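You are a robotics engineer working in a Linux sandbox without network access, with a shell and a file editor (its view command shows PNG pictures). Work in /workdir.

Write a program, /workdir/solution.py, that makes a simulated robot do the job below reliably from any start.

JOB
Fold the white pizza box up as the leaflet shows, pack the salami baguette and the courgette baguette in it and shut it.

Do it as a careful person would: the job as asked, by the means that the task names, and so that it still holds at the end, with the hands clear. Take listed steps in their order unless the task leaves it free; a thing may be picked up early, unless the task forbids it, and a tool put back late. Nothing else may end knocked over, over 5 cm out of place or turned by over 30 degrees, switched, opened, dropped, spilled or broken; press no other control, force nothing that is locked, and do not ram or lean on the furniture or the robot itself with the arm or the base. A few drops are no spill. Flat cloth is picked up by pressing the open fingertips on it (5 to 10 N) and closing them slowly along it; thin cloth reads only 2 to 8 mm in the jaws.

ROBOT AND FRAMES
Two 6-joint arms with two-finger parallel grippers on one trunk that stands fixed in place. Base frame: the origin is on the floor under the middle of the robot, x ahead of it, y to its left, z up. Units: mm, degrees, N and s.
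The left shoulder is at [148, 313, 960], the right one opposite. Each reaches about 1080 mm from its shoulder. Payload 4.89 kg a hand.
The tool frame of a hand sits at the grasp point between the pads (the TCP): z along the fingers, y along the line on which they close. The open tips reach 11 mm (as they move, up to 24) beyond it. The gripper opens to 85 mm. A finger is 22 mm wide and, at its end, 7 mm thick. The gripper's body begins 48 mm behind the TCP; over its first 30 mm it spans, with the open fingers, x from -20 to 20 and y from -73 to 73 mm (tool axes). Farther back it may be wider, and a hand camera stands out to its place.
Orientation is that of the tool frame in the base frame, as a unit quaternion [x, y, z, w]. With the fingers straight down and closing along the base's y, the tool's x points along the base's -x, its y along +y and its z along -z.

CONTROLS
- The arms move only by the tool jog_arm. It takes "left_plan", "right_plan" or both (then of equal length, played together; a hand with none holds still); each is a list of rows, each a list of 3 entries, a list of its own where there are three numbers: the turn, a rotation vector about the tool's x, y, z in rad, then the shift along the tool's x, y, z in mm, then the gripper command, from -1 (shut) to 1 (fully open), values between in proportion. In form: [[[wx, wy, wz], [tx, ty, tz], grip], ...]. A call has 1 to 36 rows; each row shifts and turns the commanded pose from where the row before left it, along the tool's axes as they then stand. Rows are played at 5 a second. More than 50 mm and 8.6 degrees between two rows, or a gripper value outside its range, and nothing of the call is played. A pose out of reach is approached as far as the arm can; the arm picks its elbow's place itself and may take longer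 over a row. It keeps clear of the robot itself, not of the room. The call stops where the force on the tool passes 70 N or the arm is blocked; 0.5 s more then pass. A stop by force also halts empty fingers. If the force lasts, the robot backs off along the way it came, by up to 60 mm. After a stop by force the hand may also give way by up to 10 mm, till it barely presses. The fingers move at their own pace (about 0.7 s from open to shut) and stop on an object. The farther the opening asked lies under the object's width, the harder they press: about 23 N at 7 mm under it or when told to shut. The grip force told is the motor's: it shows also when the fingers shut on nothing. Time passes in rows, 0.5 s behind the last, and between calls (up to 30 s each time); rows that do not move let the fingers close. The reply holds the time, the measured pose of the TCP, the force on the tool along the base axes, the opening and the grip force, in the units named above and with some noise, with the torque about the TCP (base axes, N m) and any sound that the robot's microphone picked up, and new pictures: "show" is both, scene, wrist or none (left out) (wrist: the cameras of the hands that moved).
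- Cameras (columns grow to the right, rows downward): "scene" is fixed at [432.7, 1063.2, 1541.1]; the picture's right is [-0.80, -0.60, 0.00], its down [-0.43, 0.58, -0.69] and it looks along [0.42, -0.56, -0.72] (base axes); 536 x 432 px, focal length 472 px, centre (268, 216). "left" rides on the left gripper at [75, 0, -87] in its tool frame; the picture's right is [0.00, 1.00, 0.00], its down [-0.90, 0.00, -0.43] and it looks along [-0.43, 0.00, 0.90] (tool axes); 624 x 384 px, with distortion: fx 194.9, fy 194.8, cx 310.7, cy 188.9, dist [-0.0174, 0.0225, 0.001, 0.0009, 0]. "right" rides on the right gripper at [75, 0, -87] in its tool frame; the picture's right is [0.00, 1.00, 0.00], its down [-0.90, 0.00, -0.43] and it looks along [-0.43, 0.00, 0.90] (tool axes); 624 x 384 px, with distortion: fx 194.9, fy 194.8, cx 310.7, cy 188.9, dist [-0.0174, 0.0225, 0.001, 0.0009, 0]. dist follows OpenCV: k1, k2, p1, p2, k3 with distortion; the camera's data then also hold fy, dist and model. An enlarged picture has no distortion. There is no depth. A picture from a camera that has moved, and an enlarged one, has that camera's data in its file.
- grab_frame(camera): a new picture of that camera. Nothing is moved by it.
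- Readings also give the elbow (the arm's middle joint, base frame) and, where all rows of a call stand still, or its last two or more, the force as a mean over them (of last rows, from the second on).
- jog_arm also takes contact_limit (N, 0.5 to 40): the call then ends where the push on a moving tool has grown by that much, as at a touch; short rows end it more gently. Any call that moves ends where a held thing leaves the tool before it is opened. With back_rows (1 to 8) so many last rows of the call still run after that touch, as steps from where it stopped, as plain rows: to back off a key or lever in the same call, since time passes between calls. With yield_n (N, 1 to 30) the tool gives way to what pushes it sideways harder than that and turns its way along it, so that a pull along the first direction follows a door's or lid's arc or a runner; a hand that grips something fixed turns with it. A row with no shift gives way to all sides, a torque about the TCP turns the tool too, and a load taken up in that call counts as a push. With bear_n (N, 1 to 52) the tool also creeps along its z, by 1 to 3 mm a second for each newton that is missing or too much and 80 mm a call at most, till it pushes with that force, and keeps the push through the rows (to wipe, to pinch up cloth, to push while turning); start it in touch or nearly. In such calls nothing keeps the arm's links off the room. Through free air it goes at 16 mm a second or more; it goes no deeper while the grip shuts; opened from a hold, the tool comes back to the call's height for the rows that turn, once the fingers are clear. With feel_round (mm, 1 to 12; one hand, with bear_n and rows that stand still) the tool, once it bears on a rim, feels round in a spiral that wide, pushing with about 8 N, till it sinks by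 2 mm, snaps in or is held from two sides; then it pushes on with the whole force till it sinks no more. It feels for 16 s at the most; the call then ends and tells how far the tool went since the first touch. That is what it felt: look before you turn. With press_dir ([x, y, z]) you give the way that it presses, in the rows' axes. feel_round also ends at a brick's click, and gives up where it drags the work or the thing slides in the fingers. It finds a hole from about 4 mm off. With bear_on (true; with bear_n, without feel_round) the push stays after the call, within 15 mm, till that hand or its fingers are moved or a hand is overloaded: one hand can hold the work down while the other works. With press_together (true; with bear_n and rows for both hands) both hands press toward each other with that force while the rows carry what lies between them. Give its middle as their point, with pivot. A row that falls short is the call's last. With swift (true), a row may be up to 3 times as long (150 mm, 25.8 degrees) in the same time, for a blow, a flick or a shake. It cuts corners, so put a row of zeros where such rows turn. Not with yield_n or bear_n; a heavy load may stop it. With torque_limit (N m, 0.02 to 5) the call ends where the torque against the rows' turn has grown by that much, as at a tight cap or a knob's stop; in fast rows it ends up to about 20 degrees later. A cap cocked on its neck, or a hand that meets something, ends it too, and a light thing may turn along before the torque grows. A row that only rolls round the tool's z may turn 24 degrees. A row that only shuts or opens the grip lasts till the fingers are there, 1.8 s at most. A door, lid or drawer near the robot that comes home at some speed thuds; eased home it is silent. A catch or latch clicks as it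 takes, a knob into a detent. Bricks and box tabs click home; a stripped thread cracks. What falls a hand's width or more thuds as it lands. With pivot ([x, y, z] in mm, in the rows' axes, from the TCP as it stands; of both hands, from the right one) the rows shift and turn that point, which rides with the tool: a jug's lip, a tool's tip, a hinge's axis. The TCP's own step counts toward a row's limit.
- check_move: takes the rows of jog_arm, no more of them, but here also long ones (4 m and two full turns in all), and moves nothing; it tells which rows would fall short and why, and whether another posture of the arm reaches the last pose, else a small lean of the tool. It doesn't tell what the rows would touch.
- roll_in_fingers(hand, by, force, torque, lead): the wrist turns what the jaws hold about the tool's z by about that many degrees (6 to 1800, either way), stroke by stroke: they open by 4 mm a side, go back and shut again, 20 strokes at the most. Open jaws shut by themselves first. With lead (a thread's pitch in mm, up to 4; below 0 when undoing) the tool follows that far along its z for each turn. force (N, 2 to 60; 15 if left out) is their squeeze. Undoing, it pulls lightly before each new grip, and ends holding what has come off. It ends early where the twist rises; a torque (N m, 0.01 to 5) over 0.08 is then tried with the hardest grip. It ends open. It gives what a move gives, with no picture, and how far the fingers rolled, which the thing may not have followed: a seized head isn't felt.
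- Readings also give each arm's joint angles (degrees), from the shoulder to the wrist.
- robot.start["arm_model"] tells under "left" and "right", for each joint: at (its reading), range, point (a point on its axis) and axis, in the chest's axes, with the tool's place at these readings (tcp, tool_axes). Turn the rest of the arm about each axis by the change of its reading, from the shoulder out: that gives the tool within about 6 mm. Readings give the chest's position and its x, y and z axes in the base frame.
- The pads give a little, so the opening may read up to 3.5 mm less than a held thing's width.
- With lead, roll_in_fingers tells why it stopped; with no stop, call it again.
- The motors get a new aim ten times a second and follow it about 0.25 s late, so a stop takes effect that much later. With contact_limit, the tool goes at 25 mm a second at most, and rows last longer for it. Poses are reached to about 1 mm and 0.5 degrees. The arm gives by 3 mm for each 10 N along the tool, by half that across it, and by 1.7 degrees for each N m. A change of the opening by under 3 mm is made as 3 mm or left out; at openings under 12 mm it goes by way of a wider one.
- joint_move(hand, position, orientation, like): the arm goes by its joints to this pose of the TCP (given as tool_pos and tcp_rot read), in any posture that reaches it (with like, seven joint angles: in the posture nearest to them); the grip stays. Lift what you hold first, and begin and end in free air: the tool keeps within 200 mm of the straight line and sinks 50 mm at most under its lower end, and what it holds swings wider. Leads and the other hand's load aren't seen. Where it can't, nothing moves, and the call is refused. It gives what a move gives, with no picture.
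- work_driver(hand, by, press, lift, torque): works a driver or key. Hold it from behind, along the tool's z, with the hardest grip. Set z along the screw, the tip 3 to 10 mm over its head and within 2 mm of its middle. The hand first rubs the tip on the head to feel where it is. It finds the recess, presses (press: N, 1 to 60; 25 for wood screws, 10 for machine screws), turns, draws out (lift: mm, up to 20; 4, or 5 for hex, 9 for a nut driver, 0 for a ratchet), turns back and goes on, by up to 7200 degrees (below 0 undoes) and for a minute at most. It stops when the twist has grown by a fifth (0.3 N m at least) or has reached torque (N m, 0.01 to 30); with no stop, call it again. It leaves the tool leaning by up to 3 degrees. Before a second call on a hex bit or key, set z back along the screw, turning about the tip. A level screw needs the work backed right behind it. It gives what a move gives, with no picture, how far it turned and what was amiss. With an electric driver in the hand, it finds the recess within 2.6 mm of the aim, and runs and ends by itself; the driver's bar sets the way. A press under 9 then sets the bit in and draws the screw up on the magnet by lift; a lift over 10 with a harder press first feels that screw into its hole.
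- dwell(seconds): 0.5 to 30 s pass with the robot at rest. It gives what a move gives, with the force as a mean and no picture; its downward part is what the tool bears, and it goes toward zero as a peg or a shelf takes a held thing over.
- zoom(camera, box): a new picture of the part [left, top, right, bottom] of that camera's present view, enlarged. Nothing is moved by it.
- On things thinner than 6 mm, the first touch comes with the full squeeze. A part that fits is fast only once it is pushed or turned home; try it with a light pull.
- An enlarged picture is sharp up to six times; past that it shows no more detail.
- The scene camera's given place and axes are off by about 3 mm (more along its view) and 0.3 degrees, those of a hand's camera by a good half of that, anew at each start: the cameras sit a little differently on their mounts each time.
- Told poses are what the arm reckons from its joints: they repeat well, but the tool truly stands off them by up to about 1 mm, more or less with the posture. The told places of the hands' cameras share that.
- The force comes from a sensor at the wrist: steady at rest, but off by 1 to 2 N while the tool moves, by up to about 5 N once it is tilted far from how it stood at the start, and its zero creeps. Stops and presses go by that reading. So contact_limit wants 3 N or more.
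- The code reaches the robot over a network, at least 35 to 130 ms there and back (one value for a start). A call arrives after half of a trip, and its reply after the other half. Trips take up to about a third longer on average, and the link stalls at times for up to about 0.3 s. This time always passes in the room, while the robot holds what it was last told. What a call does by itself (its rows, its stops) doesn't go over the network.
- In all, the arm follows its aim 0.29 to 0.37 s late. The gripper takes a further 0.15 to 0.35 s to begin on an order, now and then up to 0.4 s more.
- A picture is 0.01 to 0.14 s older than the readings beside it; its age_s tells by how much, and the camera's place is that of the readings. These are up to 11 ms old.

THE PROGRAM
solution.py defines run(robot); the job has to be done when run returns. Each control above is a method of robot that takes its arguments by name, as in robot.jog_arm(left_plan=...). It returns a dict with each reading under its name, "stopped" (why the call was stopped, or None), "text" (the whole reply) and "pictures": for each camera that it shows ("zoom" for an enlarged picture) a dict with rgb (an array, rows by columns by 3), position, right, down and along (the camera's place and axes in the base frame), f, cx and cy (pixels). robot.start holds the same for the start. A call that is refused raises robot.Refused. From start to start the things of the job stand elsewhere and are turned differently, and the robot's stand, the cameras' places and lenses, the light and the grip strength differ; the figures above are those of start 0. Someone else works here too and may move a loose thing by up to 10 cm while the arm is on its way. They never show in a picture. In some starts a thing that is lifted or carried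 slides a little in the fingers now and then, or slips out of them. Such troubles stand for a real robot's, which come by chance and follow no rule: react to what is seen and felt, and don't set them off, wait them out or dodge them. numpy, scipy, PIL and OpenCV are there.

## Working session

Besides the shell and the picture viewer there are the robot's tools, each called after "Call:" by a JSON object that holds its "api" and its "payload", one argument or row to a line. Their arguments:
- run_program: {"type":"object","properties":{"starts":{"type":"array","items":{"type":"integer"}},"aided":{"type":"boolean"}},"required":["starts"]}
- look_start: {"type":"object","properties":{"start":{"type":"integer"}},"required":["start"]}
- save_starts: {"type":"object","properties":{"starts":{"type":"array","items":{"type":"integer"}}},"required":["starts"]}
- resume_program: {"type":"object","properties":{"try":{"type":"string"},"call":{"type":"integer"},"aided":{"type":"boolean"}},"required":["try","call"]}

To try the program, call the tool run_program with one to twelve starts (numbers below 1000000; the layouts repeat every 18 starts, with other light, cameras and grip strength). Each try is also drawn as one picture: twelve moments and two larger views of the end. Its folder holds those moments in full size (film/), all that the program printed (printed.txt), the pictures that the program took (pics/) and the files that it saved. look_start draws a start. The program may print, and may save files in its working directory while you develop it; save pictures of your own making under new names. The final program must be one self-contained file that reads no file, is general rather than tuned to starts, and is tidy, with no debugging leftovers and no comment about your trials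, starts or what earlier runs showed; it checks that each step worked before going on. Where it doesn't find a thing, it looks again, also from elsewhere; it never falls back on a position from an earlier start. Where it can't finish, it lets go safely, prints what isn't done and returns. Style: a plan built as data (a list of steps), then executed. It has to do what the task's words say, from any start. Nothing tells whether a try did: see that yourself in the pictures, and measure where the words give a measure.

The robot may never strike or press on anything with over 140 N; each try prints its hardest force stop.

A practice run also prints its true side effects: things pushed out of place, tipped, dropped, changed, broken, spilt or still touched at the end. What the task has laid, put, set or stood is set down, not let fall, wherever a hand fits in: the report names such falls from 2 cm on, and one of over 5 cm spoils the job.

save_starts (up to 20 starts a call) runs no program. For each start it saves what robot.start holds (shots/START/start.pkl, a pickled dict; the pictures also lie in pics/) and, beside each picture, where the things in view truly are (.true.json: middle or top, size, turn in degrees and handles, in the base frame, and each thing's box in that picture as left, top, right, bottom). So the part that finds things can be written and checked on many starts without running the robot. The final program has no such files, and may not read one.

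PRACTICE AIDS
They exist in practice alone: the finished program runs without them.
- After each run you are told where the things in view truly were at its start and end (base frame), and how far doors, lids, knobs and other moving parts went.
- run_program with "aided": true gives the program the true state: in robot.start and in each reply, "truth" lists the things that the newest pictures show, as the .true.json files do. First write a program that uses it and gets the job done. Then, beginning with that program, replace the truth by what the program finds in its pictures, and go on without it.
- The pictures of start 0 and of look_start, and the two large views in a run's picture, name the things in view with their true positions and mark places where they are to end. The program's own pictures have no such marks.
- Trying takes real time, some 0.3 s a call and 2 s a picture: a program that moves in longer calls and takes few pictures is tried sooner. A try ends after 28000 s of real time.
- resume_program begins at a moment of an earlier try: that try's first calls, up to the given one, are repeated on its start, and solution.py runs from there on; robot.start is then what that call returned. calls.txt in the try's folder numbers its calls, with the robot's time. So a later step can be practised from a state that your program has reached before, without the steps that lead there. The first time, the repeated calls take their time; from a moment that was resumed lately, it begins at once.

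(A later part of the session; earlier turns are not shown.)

```bash
cd /workdir; ls; ls src dev; wc -l src/*; cat dev/build.sh; cat src/a_geo.py src/b_hand.py
```

```text
__pycache__
dev
pics
runs
shots
solution.py
src
start0
dev:
build.sh
calib_all.py
d_job_fork.py
e1.py
e10.py
e11.py
e12.py
e13.py
e14.py
e15.py
e16.py
e17.py
e18.py
e19.py
e2.py
e20.py
e21.py
e22.py
e23.py
e24.py
e25.py
e26.py
e27.py
e28.py
e29.py
e3.py
e4.py
e5.py
e6.py
e7.py
e8.py
e9.py
eval_box.py
eval_food.py
gshow.py
kin.py
lib0.py
maps.py
mock.py
mounts.pkl
ops.py
rect.py
resume.py
shim.py
shim_old.py
state.py
vis.py

src:
a_geo.py
b_hand.py
c1_eye.py
c2_state.py
d_job.py
e_plan.py
  228 src/a_geo.py
  140 src/b_hand.py
  255 src/c1_eye.py
  107 src/c2_state.py
  487 src/d_job.py
   86 src/e_plan.py
 1303 total
#!/bin/bash
cd /workdir; cat src/a_geo.py src/b_hand.py $(ls src/c1_eye.py 2>/dev/null) src/c2_state.py src/d_job.py src/e_plan.py "$@" > solution.py; python3 -m py_compile solution.py && python3 -m pyflakes solution.py 2>/dev/null; true
"""Fold the pizza box as its leaflet shows, pack both baguettes and shut it.

Card springs back, so every fold is bent past its angle until it rests where it is wanted. The left hand
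folds and looks, the right hand holds. PLAN at the end lists the steps, each with the test that it must pass.
Units are mm, degrees, N and s; a pose is a 4 x 4 matrix in the base frame.
"""
from collections import namedtuple
from contextlib import suppress

import cv2
import numpy as np
from scipy import ndimage
from scipy.spatial.transform import Rotation


class Trouble(Exception):
    """A step did not go as planned."""


# ---------------------------------------------------------------- poses

X, Y, Z = np.eye(3)
DOWN = np.diag([-1.0, 1.0, -1.0])


def sind(a):
    return np.sin(np.radians(a))


def cosd(a):
    return np.cos(np.radians(a))


def wrap(a, period=360):
    return (a + period / 2) % period - period / 2


def rot(axis, angle):
    return Rotation.from_rotvec(np.multiply.outer(np.radians(angle), axis)).as_matrix()


def pose(R=np.eye(3), p=(0, 0, 0)):
    M = np.zeros(np.broadcast_shapes(np.shape(R)[:-2], np.shape(p)[:-1]) + (4, 4))
    M[..., :3, :3], M[..., :3, 3], M[..., 3, 3] = R, p, 1
    return M


def apply(M, points):
    return np.asarray(points, float) @ M[:3, :3].T + M[:3, 3]


def about(point, axis, angle):
    R = rot(axis, angle)
    return pose(R, point - R @ point)


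def placed(R, point, tool_point):
    """The pose with orientation R that puts a point of the tool at a point in space."""
    return pose(R, np.asarray(point, float) - R @ tool_point)


def axes(y, z):
    return np.stack([np.cross(y, z), y, z], 1)


def raised(M, height):
    return pose(p=(0, 0, height)) @ M


def backed(M, distance):
    return M @ pose(p=(0, 0, -distance))


def ramp(keys, counts):
    """Even steps from key to key, without the first key."""
    return [k for a, b, n in zip(keys, keys[1:], counts) for k in np.linspace(a, b, n + 1)[1:]]


def tip(width):
    """How far the fingertips stand beyond the TCP at this opening."""
    return np.sqrt(57.5 ** 2 - (width / 2 - 5.6) ** 2) - 33.0


# ---------------------------------------------------------------- the box

CARD = 3.0
SET = 0.6  # the share of a long-held bend that a crease keeps
WALL_TOP = 50.5

# Flat coordinates: origin under the middle of the floor, y toward the lid, x away from the robot.
# Each panel has its parent, a point of its crease, the way it extends from there, its size and its cut edges.
Panel = namedtuple("Panel", "parent hinge out length breadth cuts")


def mirrored(*lines):
    return list(lines) + [[(-x, y) for x, y in reversed(line)] for line in lines]


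def side_panels(name, s):
    def cut(*line):
        return [[(s * x, y) for x, y in line[::s]]]
    return {
        name: Panel("floor", (91.5 * s, 0), (s, 0), 48.3, 176, cut((139.8, -93), (139.8, 95))),
        name + " front ear": Panel(name, (116 * s, -93.2), (0, -1), 60.6, 40, cut(
            (94.9, -96), (94.9, -153.2), (128, -153.2), (138, -133.2), (138, -96))),
        name + " back ear": Panel(name, (116 * s, 93.2), (0, 1), 57.0, 40, cut(
            (138, 97), (138, 130), (128, 150), (94.9, 150), (94.9, 97))),
        name + " wing": Panel("lid", (87.6 * s, 260), (s, 0), 39.8, 124, cut(
            (88, 151.2), (97.9, 154.9), (105.9, 161.3), (112.4, 168.5), (119.7, 180.4), (127.4, 196),
            (127.4, 307), (88, 323))),
    }


PANELS = {
    "floor": Panel(None, (0, 0), (0, 1), 0, 0, mirrored([(32, -87.6), (69, -87.6)], [(69, -91), (32, -91)])),
    "front": Panel("floor", (0, -96.5), (0, -1), 47.8, 176, mirrored([(93, -144.3), (93, -100)])),
    "top": Panel("front", (0, -144.3), (0, -1), 6.7, 176, []),
    "inner": Panel("top", (0, -151), (0, -1), 47.2, 172, [[(-32, -197.6), (32, -197.6)]] + mirrored(
        [(35, -200.5), (67, -200.5)], [(70, -197.6), (86.5, -197.6), (89, -151)])),
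    "back": Panel("floor", (0, 96.5), (0, 1), 48.5, 176, mirrored([(92, 98), (92, 145)])),
    "lid": Panel("back", (0, 145), (0, 1), 183.0, 172, []),
    "flap": Panel("lid", (0, 328), (0, 1), 42.0, 160, [[(82.5, 331), (70.5, 369.3), (-70.5, 369.3), (-82.5, 331)]]),
    **side_panels("near", -1),
    **side_panels("far", 1),
}
HINGES = [name for name in PANELS if name != "floor"]
Edge = namedtuple("Edge", "points outward")


def sample_cuts(lines, spacing=4.0):
    """Points along cut edges, which run anticlockwise round their panel, and the way out of it at each."""
    points, outward = [], []
    for line in lines:
        for a, b in zip(np.array(line, float), np.array(line[1:], float)):
            length = np.linalg.norm(b - a)
            count = max(1, int(length / spacing))
            points += [(*(a + (b - a) * (k + 0.5) / count), 0) for k in range(count)]
            outward += [((b - a)[1] / length, (a - b)[0] / length, 0)] * count
    return Edge(np.array(points), np.array(outward))


EDGES = {name: sample_cuts(panel.cuts) for name, panel in PANELS.items() if panel.cuts}


class Box:
    """Where the box lies, and the angle of each crease. With arrays for some of these, it is a row of guesses."""

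    def __init__(self, x, y, yaw, z, angles=None):
        self.x, self.y, self.yaw, self.z = x, y, yaw, z
        self.angles = dict.fromkeys(HINGES, 0.0) if angles is None else angles
        self.base = pose(rot(Z, yaw), np.stack(np.broadcast_arrays(x, y, z), -1))

    def __getitem__(self, name):
        return self.angles[name]

    @property
    def place(self):
        return np.array([self.x, self.y, self.yaw])

    @property
    def middle(self):
        """The point of the table under the middle of the box as it is now folded."""
        along = np.concatenate([apply(self.at((0, 0, 0)).frame(name), EDGES[name].points)[:, 1] for name in EDGES])
        return apply(self.base, (0, (along.min() + along.max()) / 2, 0))

    def at(self, place):
        return Box(*place, self.z, self.angles)

    def bent(self, **angles):
        return Box(self.x, self.y, self.yaw, self.z, {**self.angles, **angles})

    def nudged(self, x=0, y=0, yaw=0, z=0, **turns):
        angles = {name: angle + turns.get(name, 0) for name, angle in self.angles.items()}
        return Box(self.x + x, self.y + y, self.yaw + yaw, self.z + z, angles)

    def frame(self, name):
        """From a panel's flat coordinates to the base frame."""
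        panel = PANELS[name]
        if panel.parent is None:
            return self.base
        axis = np.array([panel.out[1], -panel.out[0], 0.0])
        return self.frame(panel.parent) @ about(np.array([*panel.hinge, CARD / 2]), axis, self[name])

    def crease(self, name, along=0.0):
        panel = PANELS[name]
        out = np.array([*panel.out, 0.0])
        across = np.cross(Z, out)
        local = pose(np.stack([out, across, Z], 1), np.array([*panel.hinge, 0]) + along * across)
        return Crease(self.frame(panel.parent) @ local, panel.length, out[1] - out[0])


class Crease(namedtuple("Crease", "frame length hand")):
    """Poses of the left tool at a crease. Its frame has x along the unbent panel and z off the inner face."""

    def moved(self, M):
        return self._replace(frame=M @ self.frame)

    @staticmethod
    def point(angle, radius, face=0):
        """A point of the panel: face is 1 on the inside, -1 on the outside and 0 in the middle of the card."""
        lift = face * CARD / 2
        return np.array([radius * cosd(angle) - lift * sind(angle), 0,
                         CARD / 2 + radius * sind(angle) + lift * cosd(angle)])

    def jaws(self, slope, width, point, finger=0, swing=0):
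        """Jaws across the crease, the fingers at a slope as a panel would be. The inner fingertip (finger -1),
        the outer one (1) or their middle (0) is at point; swing leans the tool along the crease."""
        R = axes(self.hand * np.array([sind(slope), 0, -cosd(slope)]), -np.array([cosd(slope), 0, sind(slope)]))
        return self.frame @ placed(R @ rot(Y, swing), point, [0, self.hand * finger * width / 2, tip(width)])

    def pinch(self, angle, radius, swing=0):
        """Holding the panel by its faces, with the fingertips at a radius from the crease."""
        return self.jaws(angle, CARD, self.point(angle, radius), swing=swing)


# ---------------------------------------------------------------- the baguettes

FOOD = (132.0, 50.0, 22.0)
TOPPING = (114.0, 40.0, 20.5)
SALAMI, COURGETTE = "salami baguette", "courgette baguette"


class Food(namedtuple("Food", "x y yaw z")):
    """Where a baguette lies: its middle, the way it points and the height of its underside."""

    @property
    def frame(self):
        return pose(rot(Z, self.yaw), (self.x, self.y, self.z))

# ---------------------------------------------------------------- the hands

SHUT = 0.0
STILL = (None, None)


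class Hand:
    """One arm. It keeps the pose last commanded, since the robot takes its moves as steps from there."""

    def __init__(self, robot, side):
        self.robot, self.side = robot, side
        self.reply = robot.start
        self.sounds = ""
        if side + "_tool_pos" not in self.reply:
            self.wait(0.5)
        self.aim = self.pose
        self.opening = self.width

    @property
    def pose(self):
        turn = Rotation.from_quat(self.reply[self.side + "_tcp_rot"])
        return pose(turn.as_matrix(), self.reply[self.side + "_tool_pos"])

    @property
    def width(self):
        return self.reply[self.side + "_grip_width"]

    def note(self, reply):
        self.reply = reply
        self.sounds += str(reply.get("heard", ""))

    def wait(self, seconds):
        """Rest, and return the mean force on the tool."""
        self.note(self.robot.dwell(seconds=seconds))
        return np.array(self.reply[self.side + "_mean force"])

    def squeeze(self):
        """The grip force, as the mean of a few readings."""
        return np.mean([self.robot.dwell(seconds=0.5)[self.side + "_gripper_force"] for _ in range(3)])

    def sample(self, way, turn):
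        """Cut waypoints (pose, opening[, mm a row]) into rows; None keeps the pose or the opening."""
        rows, last, last_width = [], self.aim, self.opening
        for goal, width, *pace in way:
            goal = last if goal is None else goal
            width = last_width if width is None else width
            spin = Rotation.from_matrix(last[:3, :3].T @ goal[:3, :3]).as_rotvec()
            shift = goal[:3, 3] - last[:3, 3]
            need = max(np.linalg.norm(shift) / (pace[0] if pace else 40), np.degrees(np.linalg.norm(spin)) / turn)
            for u in np.linspace(0, 1, max(1, int(np.ceil(need - 1e-6))) + 1)[1:]:
                rows.append((pose(last[:3, :3] @ cv2.Rodrigues(u * spin)[0], last[:3, 3] + u * shift),
                             last_width + u * (width - last_width)))
            last, last_width = goal, width
        return rows

    def plan(self, rows):
        steps = [np.linalg.inv(a) @ b for a, (b, _) in zip([self.aim] + [r[0] for r in rows], rows)]
        return [[Rotation.from_matrix(D[:3, :3]).as_rotvec().tolist(), D[:3, 3].tolist(),
                 float(np.clip(width / 42.5 - 1, -1, 1))] for D, (_, width) in zip(steps, rows)]

    def move(self, way, turn=7.5, touch=None, give=15):
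        """Follow the waypoints. With touch (N), stop at a push that strong and return True.
        The tool may end short by give, else the move has failed."""
        rows = self.sample(way, turn)
        options = {} if touch is None else {"contact_limit": touch}
        for _ in range(len(rows) + 12):
            part, rows = rows[:36], rows[36:]
            self.note(self.robot.jog_arm(**{self.side + "_plan": self.plan(part)}, **options))
            stop = self.reply["stopped"]
            self.aim, self.opening = part[-1]
            if stop:
                done = int(stop.split("row ")[1].split()[0].strip(":,;")) if "row " in stop else len(part)
                self.aim, self.opening = self.pose, part[min(done, len(part)) - 1][1]
                if "held thing" in stop:
                    rows = part[min(done, len(part)) - 1:] + rows
                elif touch is not None and "blocked" not in stop:
                    return True
                else:
                    raise Trouble(f"the {self.side} hand was {stop}")
            elif np.linalg.norm(self.pose[:3, 3] - self.aim[:3, 3]) > give:
                self.aim = self.pose
                raise Trouble(f"the {self.side} hand fell short of its goal")
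            if not rows:
                return False
        raise Trouble(f"the {self.side} hand keeps being stopped")

    def travel(self, *goals, width=None, pace=40):
        """Go through free air, leaning and turning separately so that the wrist never winds up, and take the
        pose that was reached as the start of the next move."""
        way, last = [], self.aim
        for goal in goals:
            a, b = self.split(last), self.split(goal)
            count = int(max(np.linalg.norm((b - a)[:3]) / pace, np.linalg.norm((b - a)[3:]) / 7.5)) + 1
            way += [(self.join(k), width) for k in ramp([a, b], [count])]
            last = goal
        self.move(way + [STILL], turn=8.5)
        self.aim = self.pose

    def reach(self, goal, width, above=80):
        """Come down to a pose from above."""
        self.travel(raised(goal, above), width=width)
        self.move([(goal, None, 25)])

    def rise(self, height):
        self.move([(raised(self.aim, min(height, 15)), None, 5), (raised(self.aim, height), None, 25)])

    @staticmethod
    def split(M):
        """A pose as position, lean from the vertical and turn about it."""
        axis = np.cross(-Z, M[:3, 2])
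        lean = axis / max(np.linalg.norm(axis), 1e-9) * np.degrees(np.arccos(np.clip(-M[2, 2], -1, 1)))
        spin = rot(lean, -1) @ M[:3, :3] @ DOWN.T
        return np.array([*M[:3, 3], *lean[:2], np.degrees(np.arctan2(spin[1, 0], spin[0, 0]))])

    @staticmethod
    def join(k):
        return pose(rot([k[3], k[4], 0], 1) @ rot(Z, k[5]) @ DOWN, k[:3])

    def grip(self, width):
        """Set the opening and wait until the fingers have stopped."""
        self.opening = width
        self.move([STILL] * 4)
        self.settle()

    def settle(self):
        for _ in range(4):
            before = self.width
            self.wait(0.5)
            if abs(self.width - before) < 0.4:
                return

    def expect(self, low, high, what):
        if not low <= self.width <= high:
            raise Trouble(f"the {self.side} hand holds no {what}: the fingers stand at {self.width:.1f} mm")

    def let_go(self, width, back=60):
        self.grip(width)
        self.move([(backed(self.aim, back), None, 15)])
```

```bash
cd /workdir; cat src/c1_eye.py src/c2_state.py
```

```text
# ---------------------------------------------------------------- seeing

class Picture:
    """An undistorted picture. White card is told from the table and from its brown cut edges by its colour."""

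    def __init__(self, shot, mount):
        camera = np.array([shot["right"], shot["down"], shot["along"]])
        lens = np.array([[shot["f"], 0, shot["cx"]], [0, shot["f"], shot["cy"]], [0, 0, 1]])
        self.camera, self.eye, self.rays = camera, shot["position"] + mount @ camera, lens @ camera
        self.tone = np.log(cv2.GaussianBlur(shot["rgb"].astype(np.float32), (0, 0), 0.7) + 8)
        self.light, self.warmth = self.tone.mean(2), self.tone[..., 0] - self.tone[..., 2]
        bright = np.percentile(self.light, 90)
        tints = np.percentile(self.warmth[self.light > bright - 0.5], (5, 95))
        self.tint = cv2.GaussianBlur(self.warmth, (0, 0), 1) - min(tints[0], tints[1] - 0.28)
        self.lit = np.clip((self.light - bright + 0.9) / 0.2, -0.3, 1)
        self.card = np.minimum(np.clip((0.14 - self.tint) / 0.05, -1, 1), self.lit)

    def pixels(self, points):
        seen = (points - self.eye) @ self.rays.T
        return seen[..., :2] / np.maximum(seen[..., 2:], 1)

    @staticmethod
    def sample(layer, pixels):
        return ndimage.map_coordinates(layer, [pixels[..., 1], pixels[..., 0]], order=1, cval=np.nan)

    def plan(self, z, step, reach):
        """A square grid on a level plane under the camera, and its pixels."""
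        ticks = np.arange(-reach, reach + 1, step)
        grid = np.stack(np.broadcast_arrays(self.eye[0] + ticks[:, None], self.eye[1] + ticks, z), -1)
        return grid, self.pixels(grid)

    def match(self, layer, polygons, z, yaws, step, reach):
        """Lay a flat shape over a layer: for each place, the best score (1 is perfect) and the yaw that gives it."""
        grid, pixels = self.plan(z, step, reach)
        half = int(max(np.linalg.norm(p[:, :2], axis=1).max() for p in polygons) / step) + 6
        flat = np.pad(np.nan_to_num(self.sample(layer, pixels)), half).astype(np.float32)
        scores = []
        for yaw in yaws:
            shape = np.zeros((2 * half + 1,) * 2, np.float32)
            for polygon in polygons:
                corners = (polygon @ rot(Z, yaw).T)[:, 1::-1] / step + half
                cv2.fillConvexPoly(shape, cv2.convexHull(np.round(16 * corners).astype(np.int32)), 1, shift=4)
            rim = cv2.dilate(shape, cv2.getStructuringElement(cv2.MORPH_ELLIPSE, (11, 11))) - shape
            scores.append(cv2.matchTemplate(flat, shape / shape.sum() - rim / rim.sum(), cv2.TM_CCORR) / 2)
        return grid, np.max(scores, 0), np.asarray(yaws)[np.argmax(scores, 0)]


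def crease_line(panel):
    across = np.array([panel.out[1], -panel.out[0]]) * panel.breadth / 2
    return [[panel.hinge - across, panel.hinge + across]]


FOLDS = {name: sample_cuts(crease_line(PANELS[name]), 8) for name in HINGES}
BORDER = sample_cuts(mirrored([(75.4, 168), (75.4, 305)]) + [[(-65, y), (65, y)] for y in (157.4, 315.6)])
OUTLINES = {name: np.vstack([EDGES[n].points for n in EDGES if n == name]
                            + [FOLDS[n].points for n in HINGES if name in (n, PANELS[n].parent)]) for name in PANELS}
STEP, LINE, FOLD = range(3)
ON_TABLE, IN_SPACE = ("x", "y", "yaw"), ("x", "y", "yaw", "z")
Marks = namedtuple("Marks", "points pixels normals kind weight inside")


def marks(picture, box, names):
    """Where the edges of some panels show. A cut edge is a step from white, or a dark line where its
    corrugation faces the camera, as is the border printed on the lid; a bent crease is a change of shade."""
    found = []

    def add(frame, edge, offset, kind, weight, facing):
        def place(points):
            return points @ np.swapaxes(frame[..., :3, :3], -1, -2) + frame[..., None, :3, 3]
        flat = edge.points + offset
        points = place(flat)
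        pixels = picture.pixels(points)
        along = picture.pixels(place(flat + np.cross(Z, edge.outward))) - pixels
        length = np.linalg.norm(along, axis=-1) + 1e-6
        normals = along[..., ::-1] * (-1, 1) * (facing / length)[..., None]
        inside = picture.pixels(place(flat - 14 * edge.outward))
        found.append(Marks(points, pixels, normals, (kind + 0 * length)[..., None],
                           (weight * np.minimum(length, 1))[..., None], inside))

    def eye_in(frame):
        return (picture.eye - frame[..., None, :3, 3]) @ frame[..., :3, :3] - CARD / 2 * Z

    for name in names:
        if "front ear" in name and np.min(box["front"]) > 75:
            continue
        frame = box.frame(name)
        eye = eye_in(frame)
        facing = np.where(eye[..., 2] > 0, 1, -1)
        if name in EDGES:
            sight = eye - EDGES[name].points
            fluted = (sight * EDGES[name].outward).sum(-1) > 0.35 * np.linalg.norm(sight, axis=-1)
            height = CARD / 2 * (1 + facing * ~fluted)
            add(frame, EDGES[name], height[..., None] * Z, np.where(fluted, LINE, STEP), 1, facing)
        if name in FOLDS:
            angle = np.asarray(box[name])[..., None]
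            side = np.where((facing > 0) & (eye_in(box.frame(PANELS[name].parent))[..., 2] > 0), 1, -1)
            corner = Z + np.tan(np.radians(np.clip(angle, 0, 100)) / 2)[..., None] * (*PANELS[name].out, 0)
            add(frame, FOLDS[name], CARD / 2 * (Z + side[..., None] * corner), FOLD, angle > 35, facing)
        if name == "lid":
            add(frame, BORDER, 0, LINE, eye[..., 2] < -100, facing)
    lead = np.broadcast_shapes(*(m.points.shape[:-2] for m in found))
    return Marks(*(np.concatenate([np.broadcast_to(a, lead + a.shape[-2:]) for a in field], -2) for field in zip(*found)))


def hidden(picture, box, points, panels=PANELS):
    """Which points lie behind some panel."""
    behind = np.zeros(points.shape[:-1], bool)
    for name in panels:
        flatten = np.linalg.inv(box.frame(name) @ pose(p=CARD / 2 * Z))
        eye, flat = apply(flatten, picture.eye), apply(flatten, points)
        through = flat + (eye - flat) * (flat[..., 2:] / (flat[..., 2:] - eye[2] + 1e-9))
        within = (through > OUTLINES[name].min(0)) & (through < OUTLINES[name].max(0))
        behind |= within[..., :2].all(-1) & (flat[..., 2] * np.sign(eye[2]) < -0.6 * CARD)
    return behind


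def contrast(picture, seen, shift=0.0, flank=2.0):
    """How clearly each mark shows, when shifted across itself."""
    span = np.where(seen.kind == LINE, 2.5, flank)
    spots = np.array([seen.pixels + (shift + k * span) * seen.normals for k in (-1, 0, 1)])
    light, cold = picture.sample(picture.light, spots), -3 * picture.sample(picture.warmth, spots)
    inner, middle, outer = light + cold
    line = 0.7 * np.minimum(inner, outer) + 0.3 * np.maximum(inner, outer) - middle
    return np.where(seen.kind[..., 0] == LINE, line, np.hypot(light[0] - light[2], cold[0] - cold[2]) - 0.05) / 0.45


def evidence(picture, seen):
    """For each mark, how much the picture speaks for it (up to 0.7) or against it."""
    broad = ((seen.pixels - seen.inside) * seen.normals).sum(-1) > 4.5
    table = (picture.sample(picture.tint, seen.inside) > 0.19) & broad & (seen.kind[..., 0] != FOLD)
    return np.nan_to_num(np.tanh(np.maximum(contrast(picture, seen), 0)) - 0.3 - table) * seen.weight[..., 0]


def branch(name):
    return [name] + [n for child in HINGES if PANELS[child].parent == name for n in branch(child)]


def lattice(*ticks):
    return [a.ravel() for a in np.meshgrid(*ticks)]


def likeness(picture, box):
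    """The share of the box's edges that the picture bears out."""
    seen = marks(picture, box, PANELS)
    shown = ~hidden(picture, box, seen.points)
    return evidence(picture, seen)[shown].sum() / (seen.weight[shown].sum() + 1) / 0.7


def scan_place(picture, box, names):
    ticks = np.arange(-9, 10, 2.25)
    x, y, yaw = lattice(ticks, ticks, ticks / 3)
    shown = ~hidden(picture, box, marks(picture, box, names).points)
    best = np.argmax(evidence(picture, marks(picture, box.nudged(x, y, yaw), names)) @ shown)
    return box.nudged(x[best], y[best], yaw[best])


def scan_creases(picture, box, guesses):
    """The best of some guesses for a crease and for creases beyond it. The present angles are favoured."""
    moving = branch(next(iter(guesses)))
    guesses = {name: np.append(angles, box[name]) for name, angles in guesses.items()}
    seen = marks(picture, box.bent(**guesses), moving)
    shown = ~hidden(picture, box, seen.points, [name for name in PANELS if name not in moving])
    change = sum(np.abs(angles - box[name]) for name, angles in guesses.items())
    best = np.argmax((evidence(picture, seen) * shown).sum(-1) - np.minimum(change / 5, 2))
    return box.bent(**{name: angles[best] for name, angles in guesses.items()})


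def refine(picture, box, free, names=PANELS):
    """Adjust the free values together, till the marks lie on the edges found beside them."""
    shifts = np.arange(-3, 3.1, 0.25)
    for _ in range(4):
        seen = marks(picture, box, names)
        profile = np.nan_to_num(contrast(picture, seen, shifts[:, None, None], flank=1))
        miss = shifts[profile.argmax(0)]
        trust = (seen.weight[:, 0] * np.clip(2 * profile.max(0) - 0.3, 0, 1) * (np.abs(miss) < 3)
                 * ~hidden(picture, box, seen.points))
        nudged = marks(picture, box.nudged(**dict(zip(free, 1e-3 * np.eye(len(free))))), names)
        slopes = ((nudged.pixels - seen.pixels) * seen.normals).sum(-1) / 1e-3
        trust *= np.abs(slopes).max(0) < 30
        step, weight = 0, trust
        for _ in range(5):
            step = np.linalg.solve(slopes * weight @ slopes.T + 0.2 * np.eye(len(free)), slopes * weight @ miss)
            weight = trust / (1 + ((miss - step @ slopes) / 0.7) ** 2)
        box = box.nudged(**dict(zip(free, step)))
    return box


def silhouette_place(picture, box, turn):
    """Search the whole picture for the box's outline, turned by up to so many degrees."""
    home = box.at((0, 0, 0))
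    eye = home.middle + (picture.eye[2] - box.z) * Z
    corners = [apply(home.frame(name), OUTLINES[name]) for name in PANELS]
    shadows = [eye + (c - eye) * (box.z - eye[2]) / (c[:, 2:] - eye[2]) for c in corners]
    grid, score, yaw = picture.match(picture.card, shadows, box.z, box.yaw + np.arange(-turn, turn + 1, 2), 4, 500)
    best = np.unravel_index(score.argmax(), score.shape)
    return box.at((*grid[best][:2], yaw[best]))


def crease_guesses(loose):
    """What to try for the creases that are free to move, each before those beyond it."""
    guesses = {name: {name: np.arange(-24 if "ear" in name else 0, 125, 1.5)}
               for name in HINGES if name not in ("top", "lid")}
    front, roll = lattice(np.arange(0.0, 91, 3), np.arange(0.0, 181, 6))
    top = np.interp(roll, (50, 100, 180), (0, 30, 90))
    guesses["front"] = {"front": front, "top": top, "inner": roll - top}
    back, lid = lattice(np.arange(0.0, 91, 1.5), np.arange(0.0, 97, 2) if "lid" in loose else [0])
    guesses["back"] = {"back": back, "lid": lid}
    return [guesses[name] for name in guesses if name in loose]


def fit_box(picture, box, loose, anchor, place):
    """Measure a box that lies within a centimetre of a guess, beginning with the anchor panels."""
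    box = refine(picture, scan_place(picture, box, anchor), place, anchor)
    for guesses in 2 * crease_guesses(loose):
        box = scan_creases(picture, box, guesses)
    return refine(picture, box, (*place, *loose))


def find_box(picture, box, loose=(), turn=40, place=ON_TABLE):
    """The box, near a guess or wherever its outline is, or None if the picture does not show it."""
    rigid = [name for name in PANELS if not any(name in branch(crease) for crease in loose)]
    fits = [fit_box(picture, guess, loose, anchor, place)
            for guess, anchor in ((box, PANELS), (box, rigid), (silhouette_place(picture, box, turn), rigid))]
    best = max(fits, key=lambda fit: likeness(picture, fit))
    return best if likeness(picture, best) > 0.3 else None


def find_baguettes(picture, z):
    """The baguettes that a picture shows, by their red and green topping, taken to lie at a height."""
    red, green, blue = np.moveaxis(picture.tone, 2, 0)
    leafy = np.clip((1.35 * green - red - 0.35 * blue - 0.1) / 0.1, 0, 1)
    topping = np.maximum(np.clip((red - 2 * green + blue - 0.1) / 0.15, 0, 1), leafy)
    arc = np.arange(5, 360, 10)
    outline = np.stack([TOPPING[1] / 2 * cosd(arc) + (TOPPING[0] - TOPPING[1]) / 2 * np.sign(cosd(arc)),
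                        TOPPING[1] / 2 * sind(arc), 0 * arc], 1)
    height = picture.eye[2] - z
    grid, score, yaw = picture.match(2 * topping, [outline], z + TOPPING[2], np.arange(0, 180, 2.0),
                                     height / 210, 1.1 * height)
    found = {}
    while score.max() > 0.4:
        best = np.unravel_index(score.argmax(), score.shape)
        food = Food(*grid[best][:2], yaw[best], z)
        spine = picture.pixels(apply(food.frame, [(u, 0, TOPPING[2]) for u in range(-50, 51, 2)]))
        found.setdefault(COURGETTE if np.nanmean(picture.sample(leafy, spine)) > 0.3 else SALAMI, food)
        score[np.all(np.abs(apply(np.linalg.inv(food.frame), grid)[..., :2]) < TOPPING[:2], axis=-1)] = 0
    return found


def find_table_edge(picture, z):
    """The x at which the dark floor gives way to the table, or None."""
    grid, pixels = picture.plan(z, 1, 450)
    light = picture.sample(picture.light, pixels)
    step = np.nansum(np.tanh(2 * (light[6:] - light[:-6])) * (picture.sample(picture.lit, pixels[6:]) > 0), axis=1)
    return grid[3 + np.argmax(step > 0.9 * step.max()), 0, 0] if step.max() > 400 else None

# ---------------------------------------------------------------- what is known

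LEFT_ARM_AXIS = np.array([60.0, 420.0])
RIGHT_REST = pose(DOWN, (520, -120, 1040))
TABLE, BOARD = 750.0, 12.0  # the usual height of a table and of a board on it, until they have been felt
BOX_WINDOW, WIDE_WINDOW, FOOD_WINDOW = [156, 0, 468, 192], [84, 0, 540, 215], [130, 20, 494, 300]
LOOKOUTS = [(740, 560), (670, 560), (760, 160), (760, 360), (700, 780), (660, 0)]
TRAY = dict.fromkeys(branch("near") + branch("far") + branch("front"), 90.0)


class Job:
    """The two hands, and what is known of the scene."""

    def __init__(self, robot):
        self.robot = robot
        self.left, self.right = Hand(robot, "left"), Hand(robot, "right")
        self.mount = np.zeros(3)
        self.box, self.edge = Box(*LOOKOUTS[0], 0, TABLE), None
        self.loose = branch("near") + branch("far") + ["inner"]
        self.food, self.packed, self.served = {}, {}, []
        self.hold = None
        self.clicked = self.carrying = False

    def note_food(self, name, food):
        """Remember where a baguette was seen, and which half of the box it lies in, if any."""
        self.food[name] = food
        ends = apply(np.linalg.inv(self.box.base) @ food.frame, [(u, 0, 0) for u in (-41, 41)])[:, :2]
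        side = np.sign(ends[0, 0])
        self.packed.pop(name, None)
        if np.all(np.abs(ends - (40 * side, 0)) < (13, 60)):
            self.packed[name] = side

    def free_right(self):
        if self.hold not in (None, "thumb"):
            self.right.grip(30)
        if self.hold is not None:
            self.right.move([(backed(self.right.aim, 70), None, 15)])
            self.right.travel(backed(raised(self.right.aim, 25), 80), RIGHT_REST)
        self.hold = None

    def free_left(self):
        hand = self.left
        hand.aim = hand.pose
        if self.carrying:
            hand.move([(raised(hand.aim, self.box.z + tip(FOOD[1]) - hand.aim[2, 3]), None, 3)], touch=3)
            self.carrying = False
        if hand.aim[2, 3] < self.box.z + 250:
            hand.grip(min(max(hand.width + 8, 24), 85))
            hand.move([(backed(hand.aim, 40), None, 10), (raised(backed(hand.aim, 40), 60), None, 20)], give=np.inf)
            hand.aim = hand.pose

    def let_go(self):
        """Set down what is carried, open both hands and take them clear of the box."""
        for release in (self.free_left, self.free_right):
            with suppress(Trouble, self.robot.Refused):
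                release()

    def snap(self, window):
        self.left.wait(0.5)
        return Picture(self.robot.zoom(camera="left", box=window)["pictures"]["zoom"], self.mount)

    def view(self, point, yaw=0, height=420, window=BOX_WINDOW):
        """An enlarged picture from the left hand's camera, from a height over a point of the table."""
        R = rot(Z, yaw)
        spot = np.array([*point[:2], self.box.z]) + R @ (45, 0, height - 87)
        way = spot[:2] - LEFT_ARM_AXIS
        spot[:2] = LEFT_ARM_AXIS + way * min(1, 790 / np.linalg.norm(way))
        climb = np.clip(spot[2] - self.left.aim[2, 3] - 100, 0, 80)
        self.left.travel(raised(self.left.aim, climb), pose(R @ DOWN, spot), width=85)
        return self.snap(window)

    def search(self, what, find, points=LOOKOUTS, height=420, window=WIDE_WINDOW):
        """Look from one place after another until a thing is found."""
        for point in points:
            found = find(self.view(point, 0, height, window))
            if found is not None:
                return found
        raise Trouble(f"the {what} is nowhere to be seen")

    def look(self):
        """Measure the box from straight above, and see what lies in it."""
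        for _ in range(3):
            aimed = self.box
            picture = self.view(aimed.middle, aimed.yaw)
            seen = find_box(picture, aimed, self.loose)
            self.box = seen or self.search("box", lambda wide: find_box(wide, aimed, self.loose))
            if seen and np.linalg.norm(seen.middle - aimed.middle) < 50:
                break
        if self.clicked and self.box["front"] > 80:
            self.box = self.box.bent(**TRAY)
            for name, food in find_baguettes(picture, self.box.z + CARD).items():
                self.note_food(name, food)

    def spot_food(self, picture, name):
        food = find_baguettes(picture, self.box.z + BOARD).get(name)
        if food is not None:
            self.note_food(name, food)
        return food

    def find_food(self, name):
        last = [self.food[name]] if name in self.food else []
        return self.search(name, lambda picture: self.spot_food(picture, name),
                           last + LOOKOUTS[2:] + LOOKOUTS[:2], 300, FOOD_WINDOW)

    def glance_at_food(self, name):
        return self.spot_food(self.snap(FOOD_WINDOW), name) or self.find_food(name)
```

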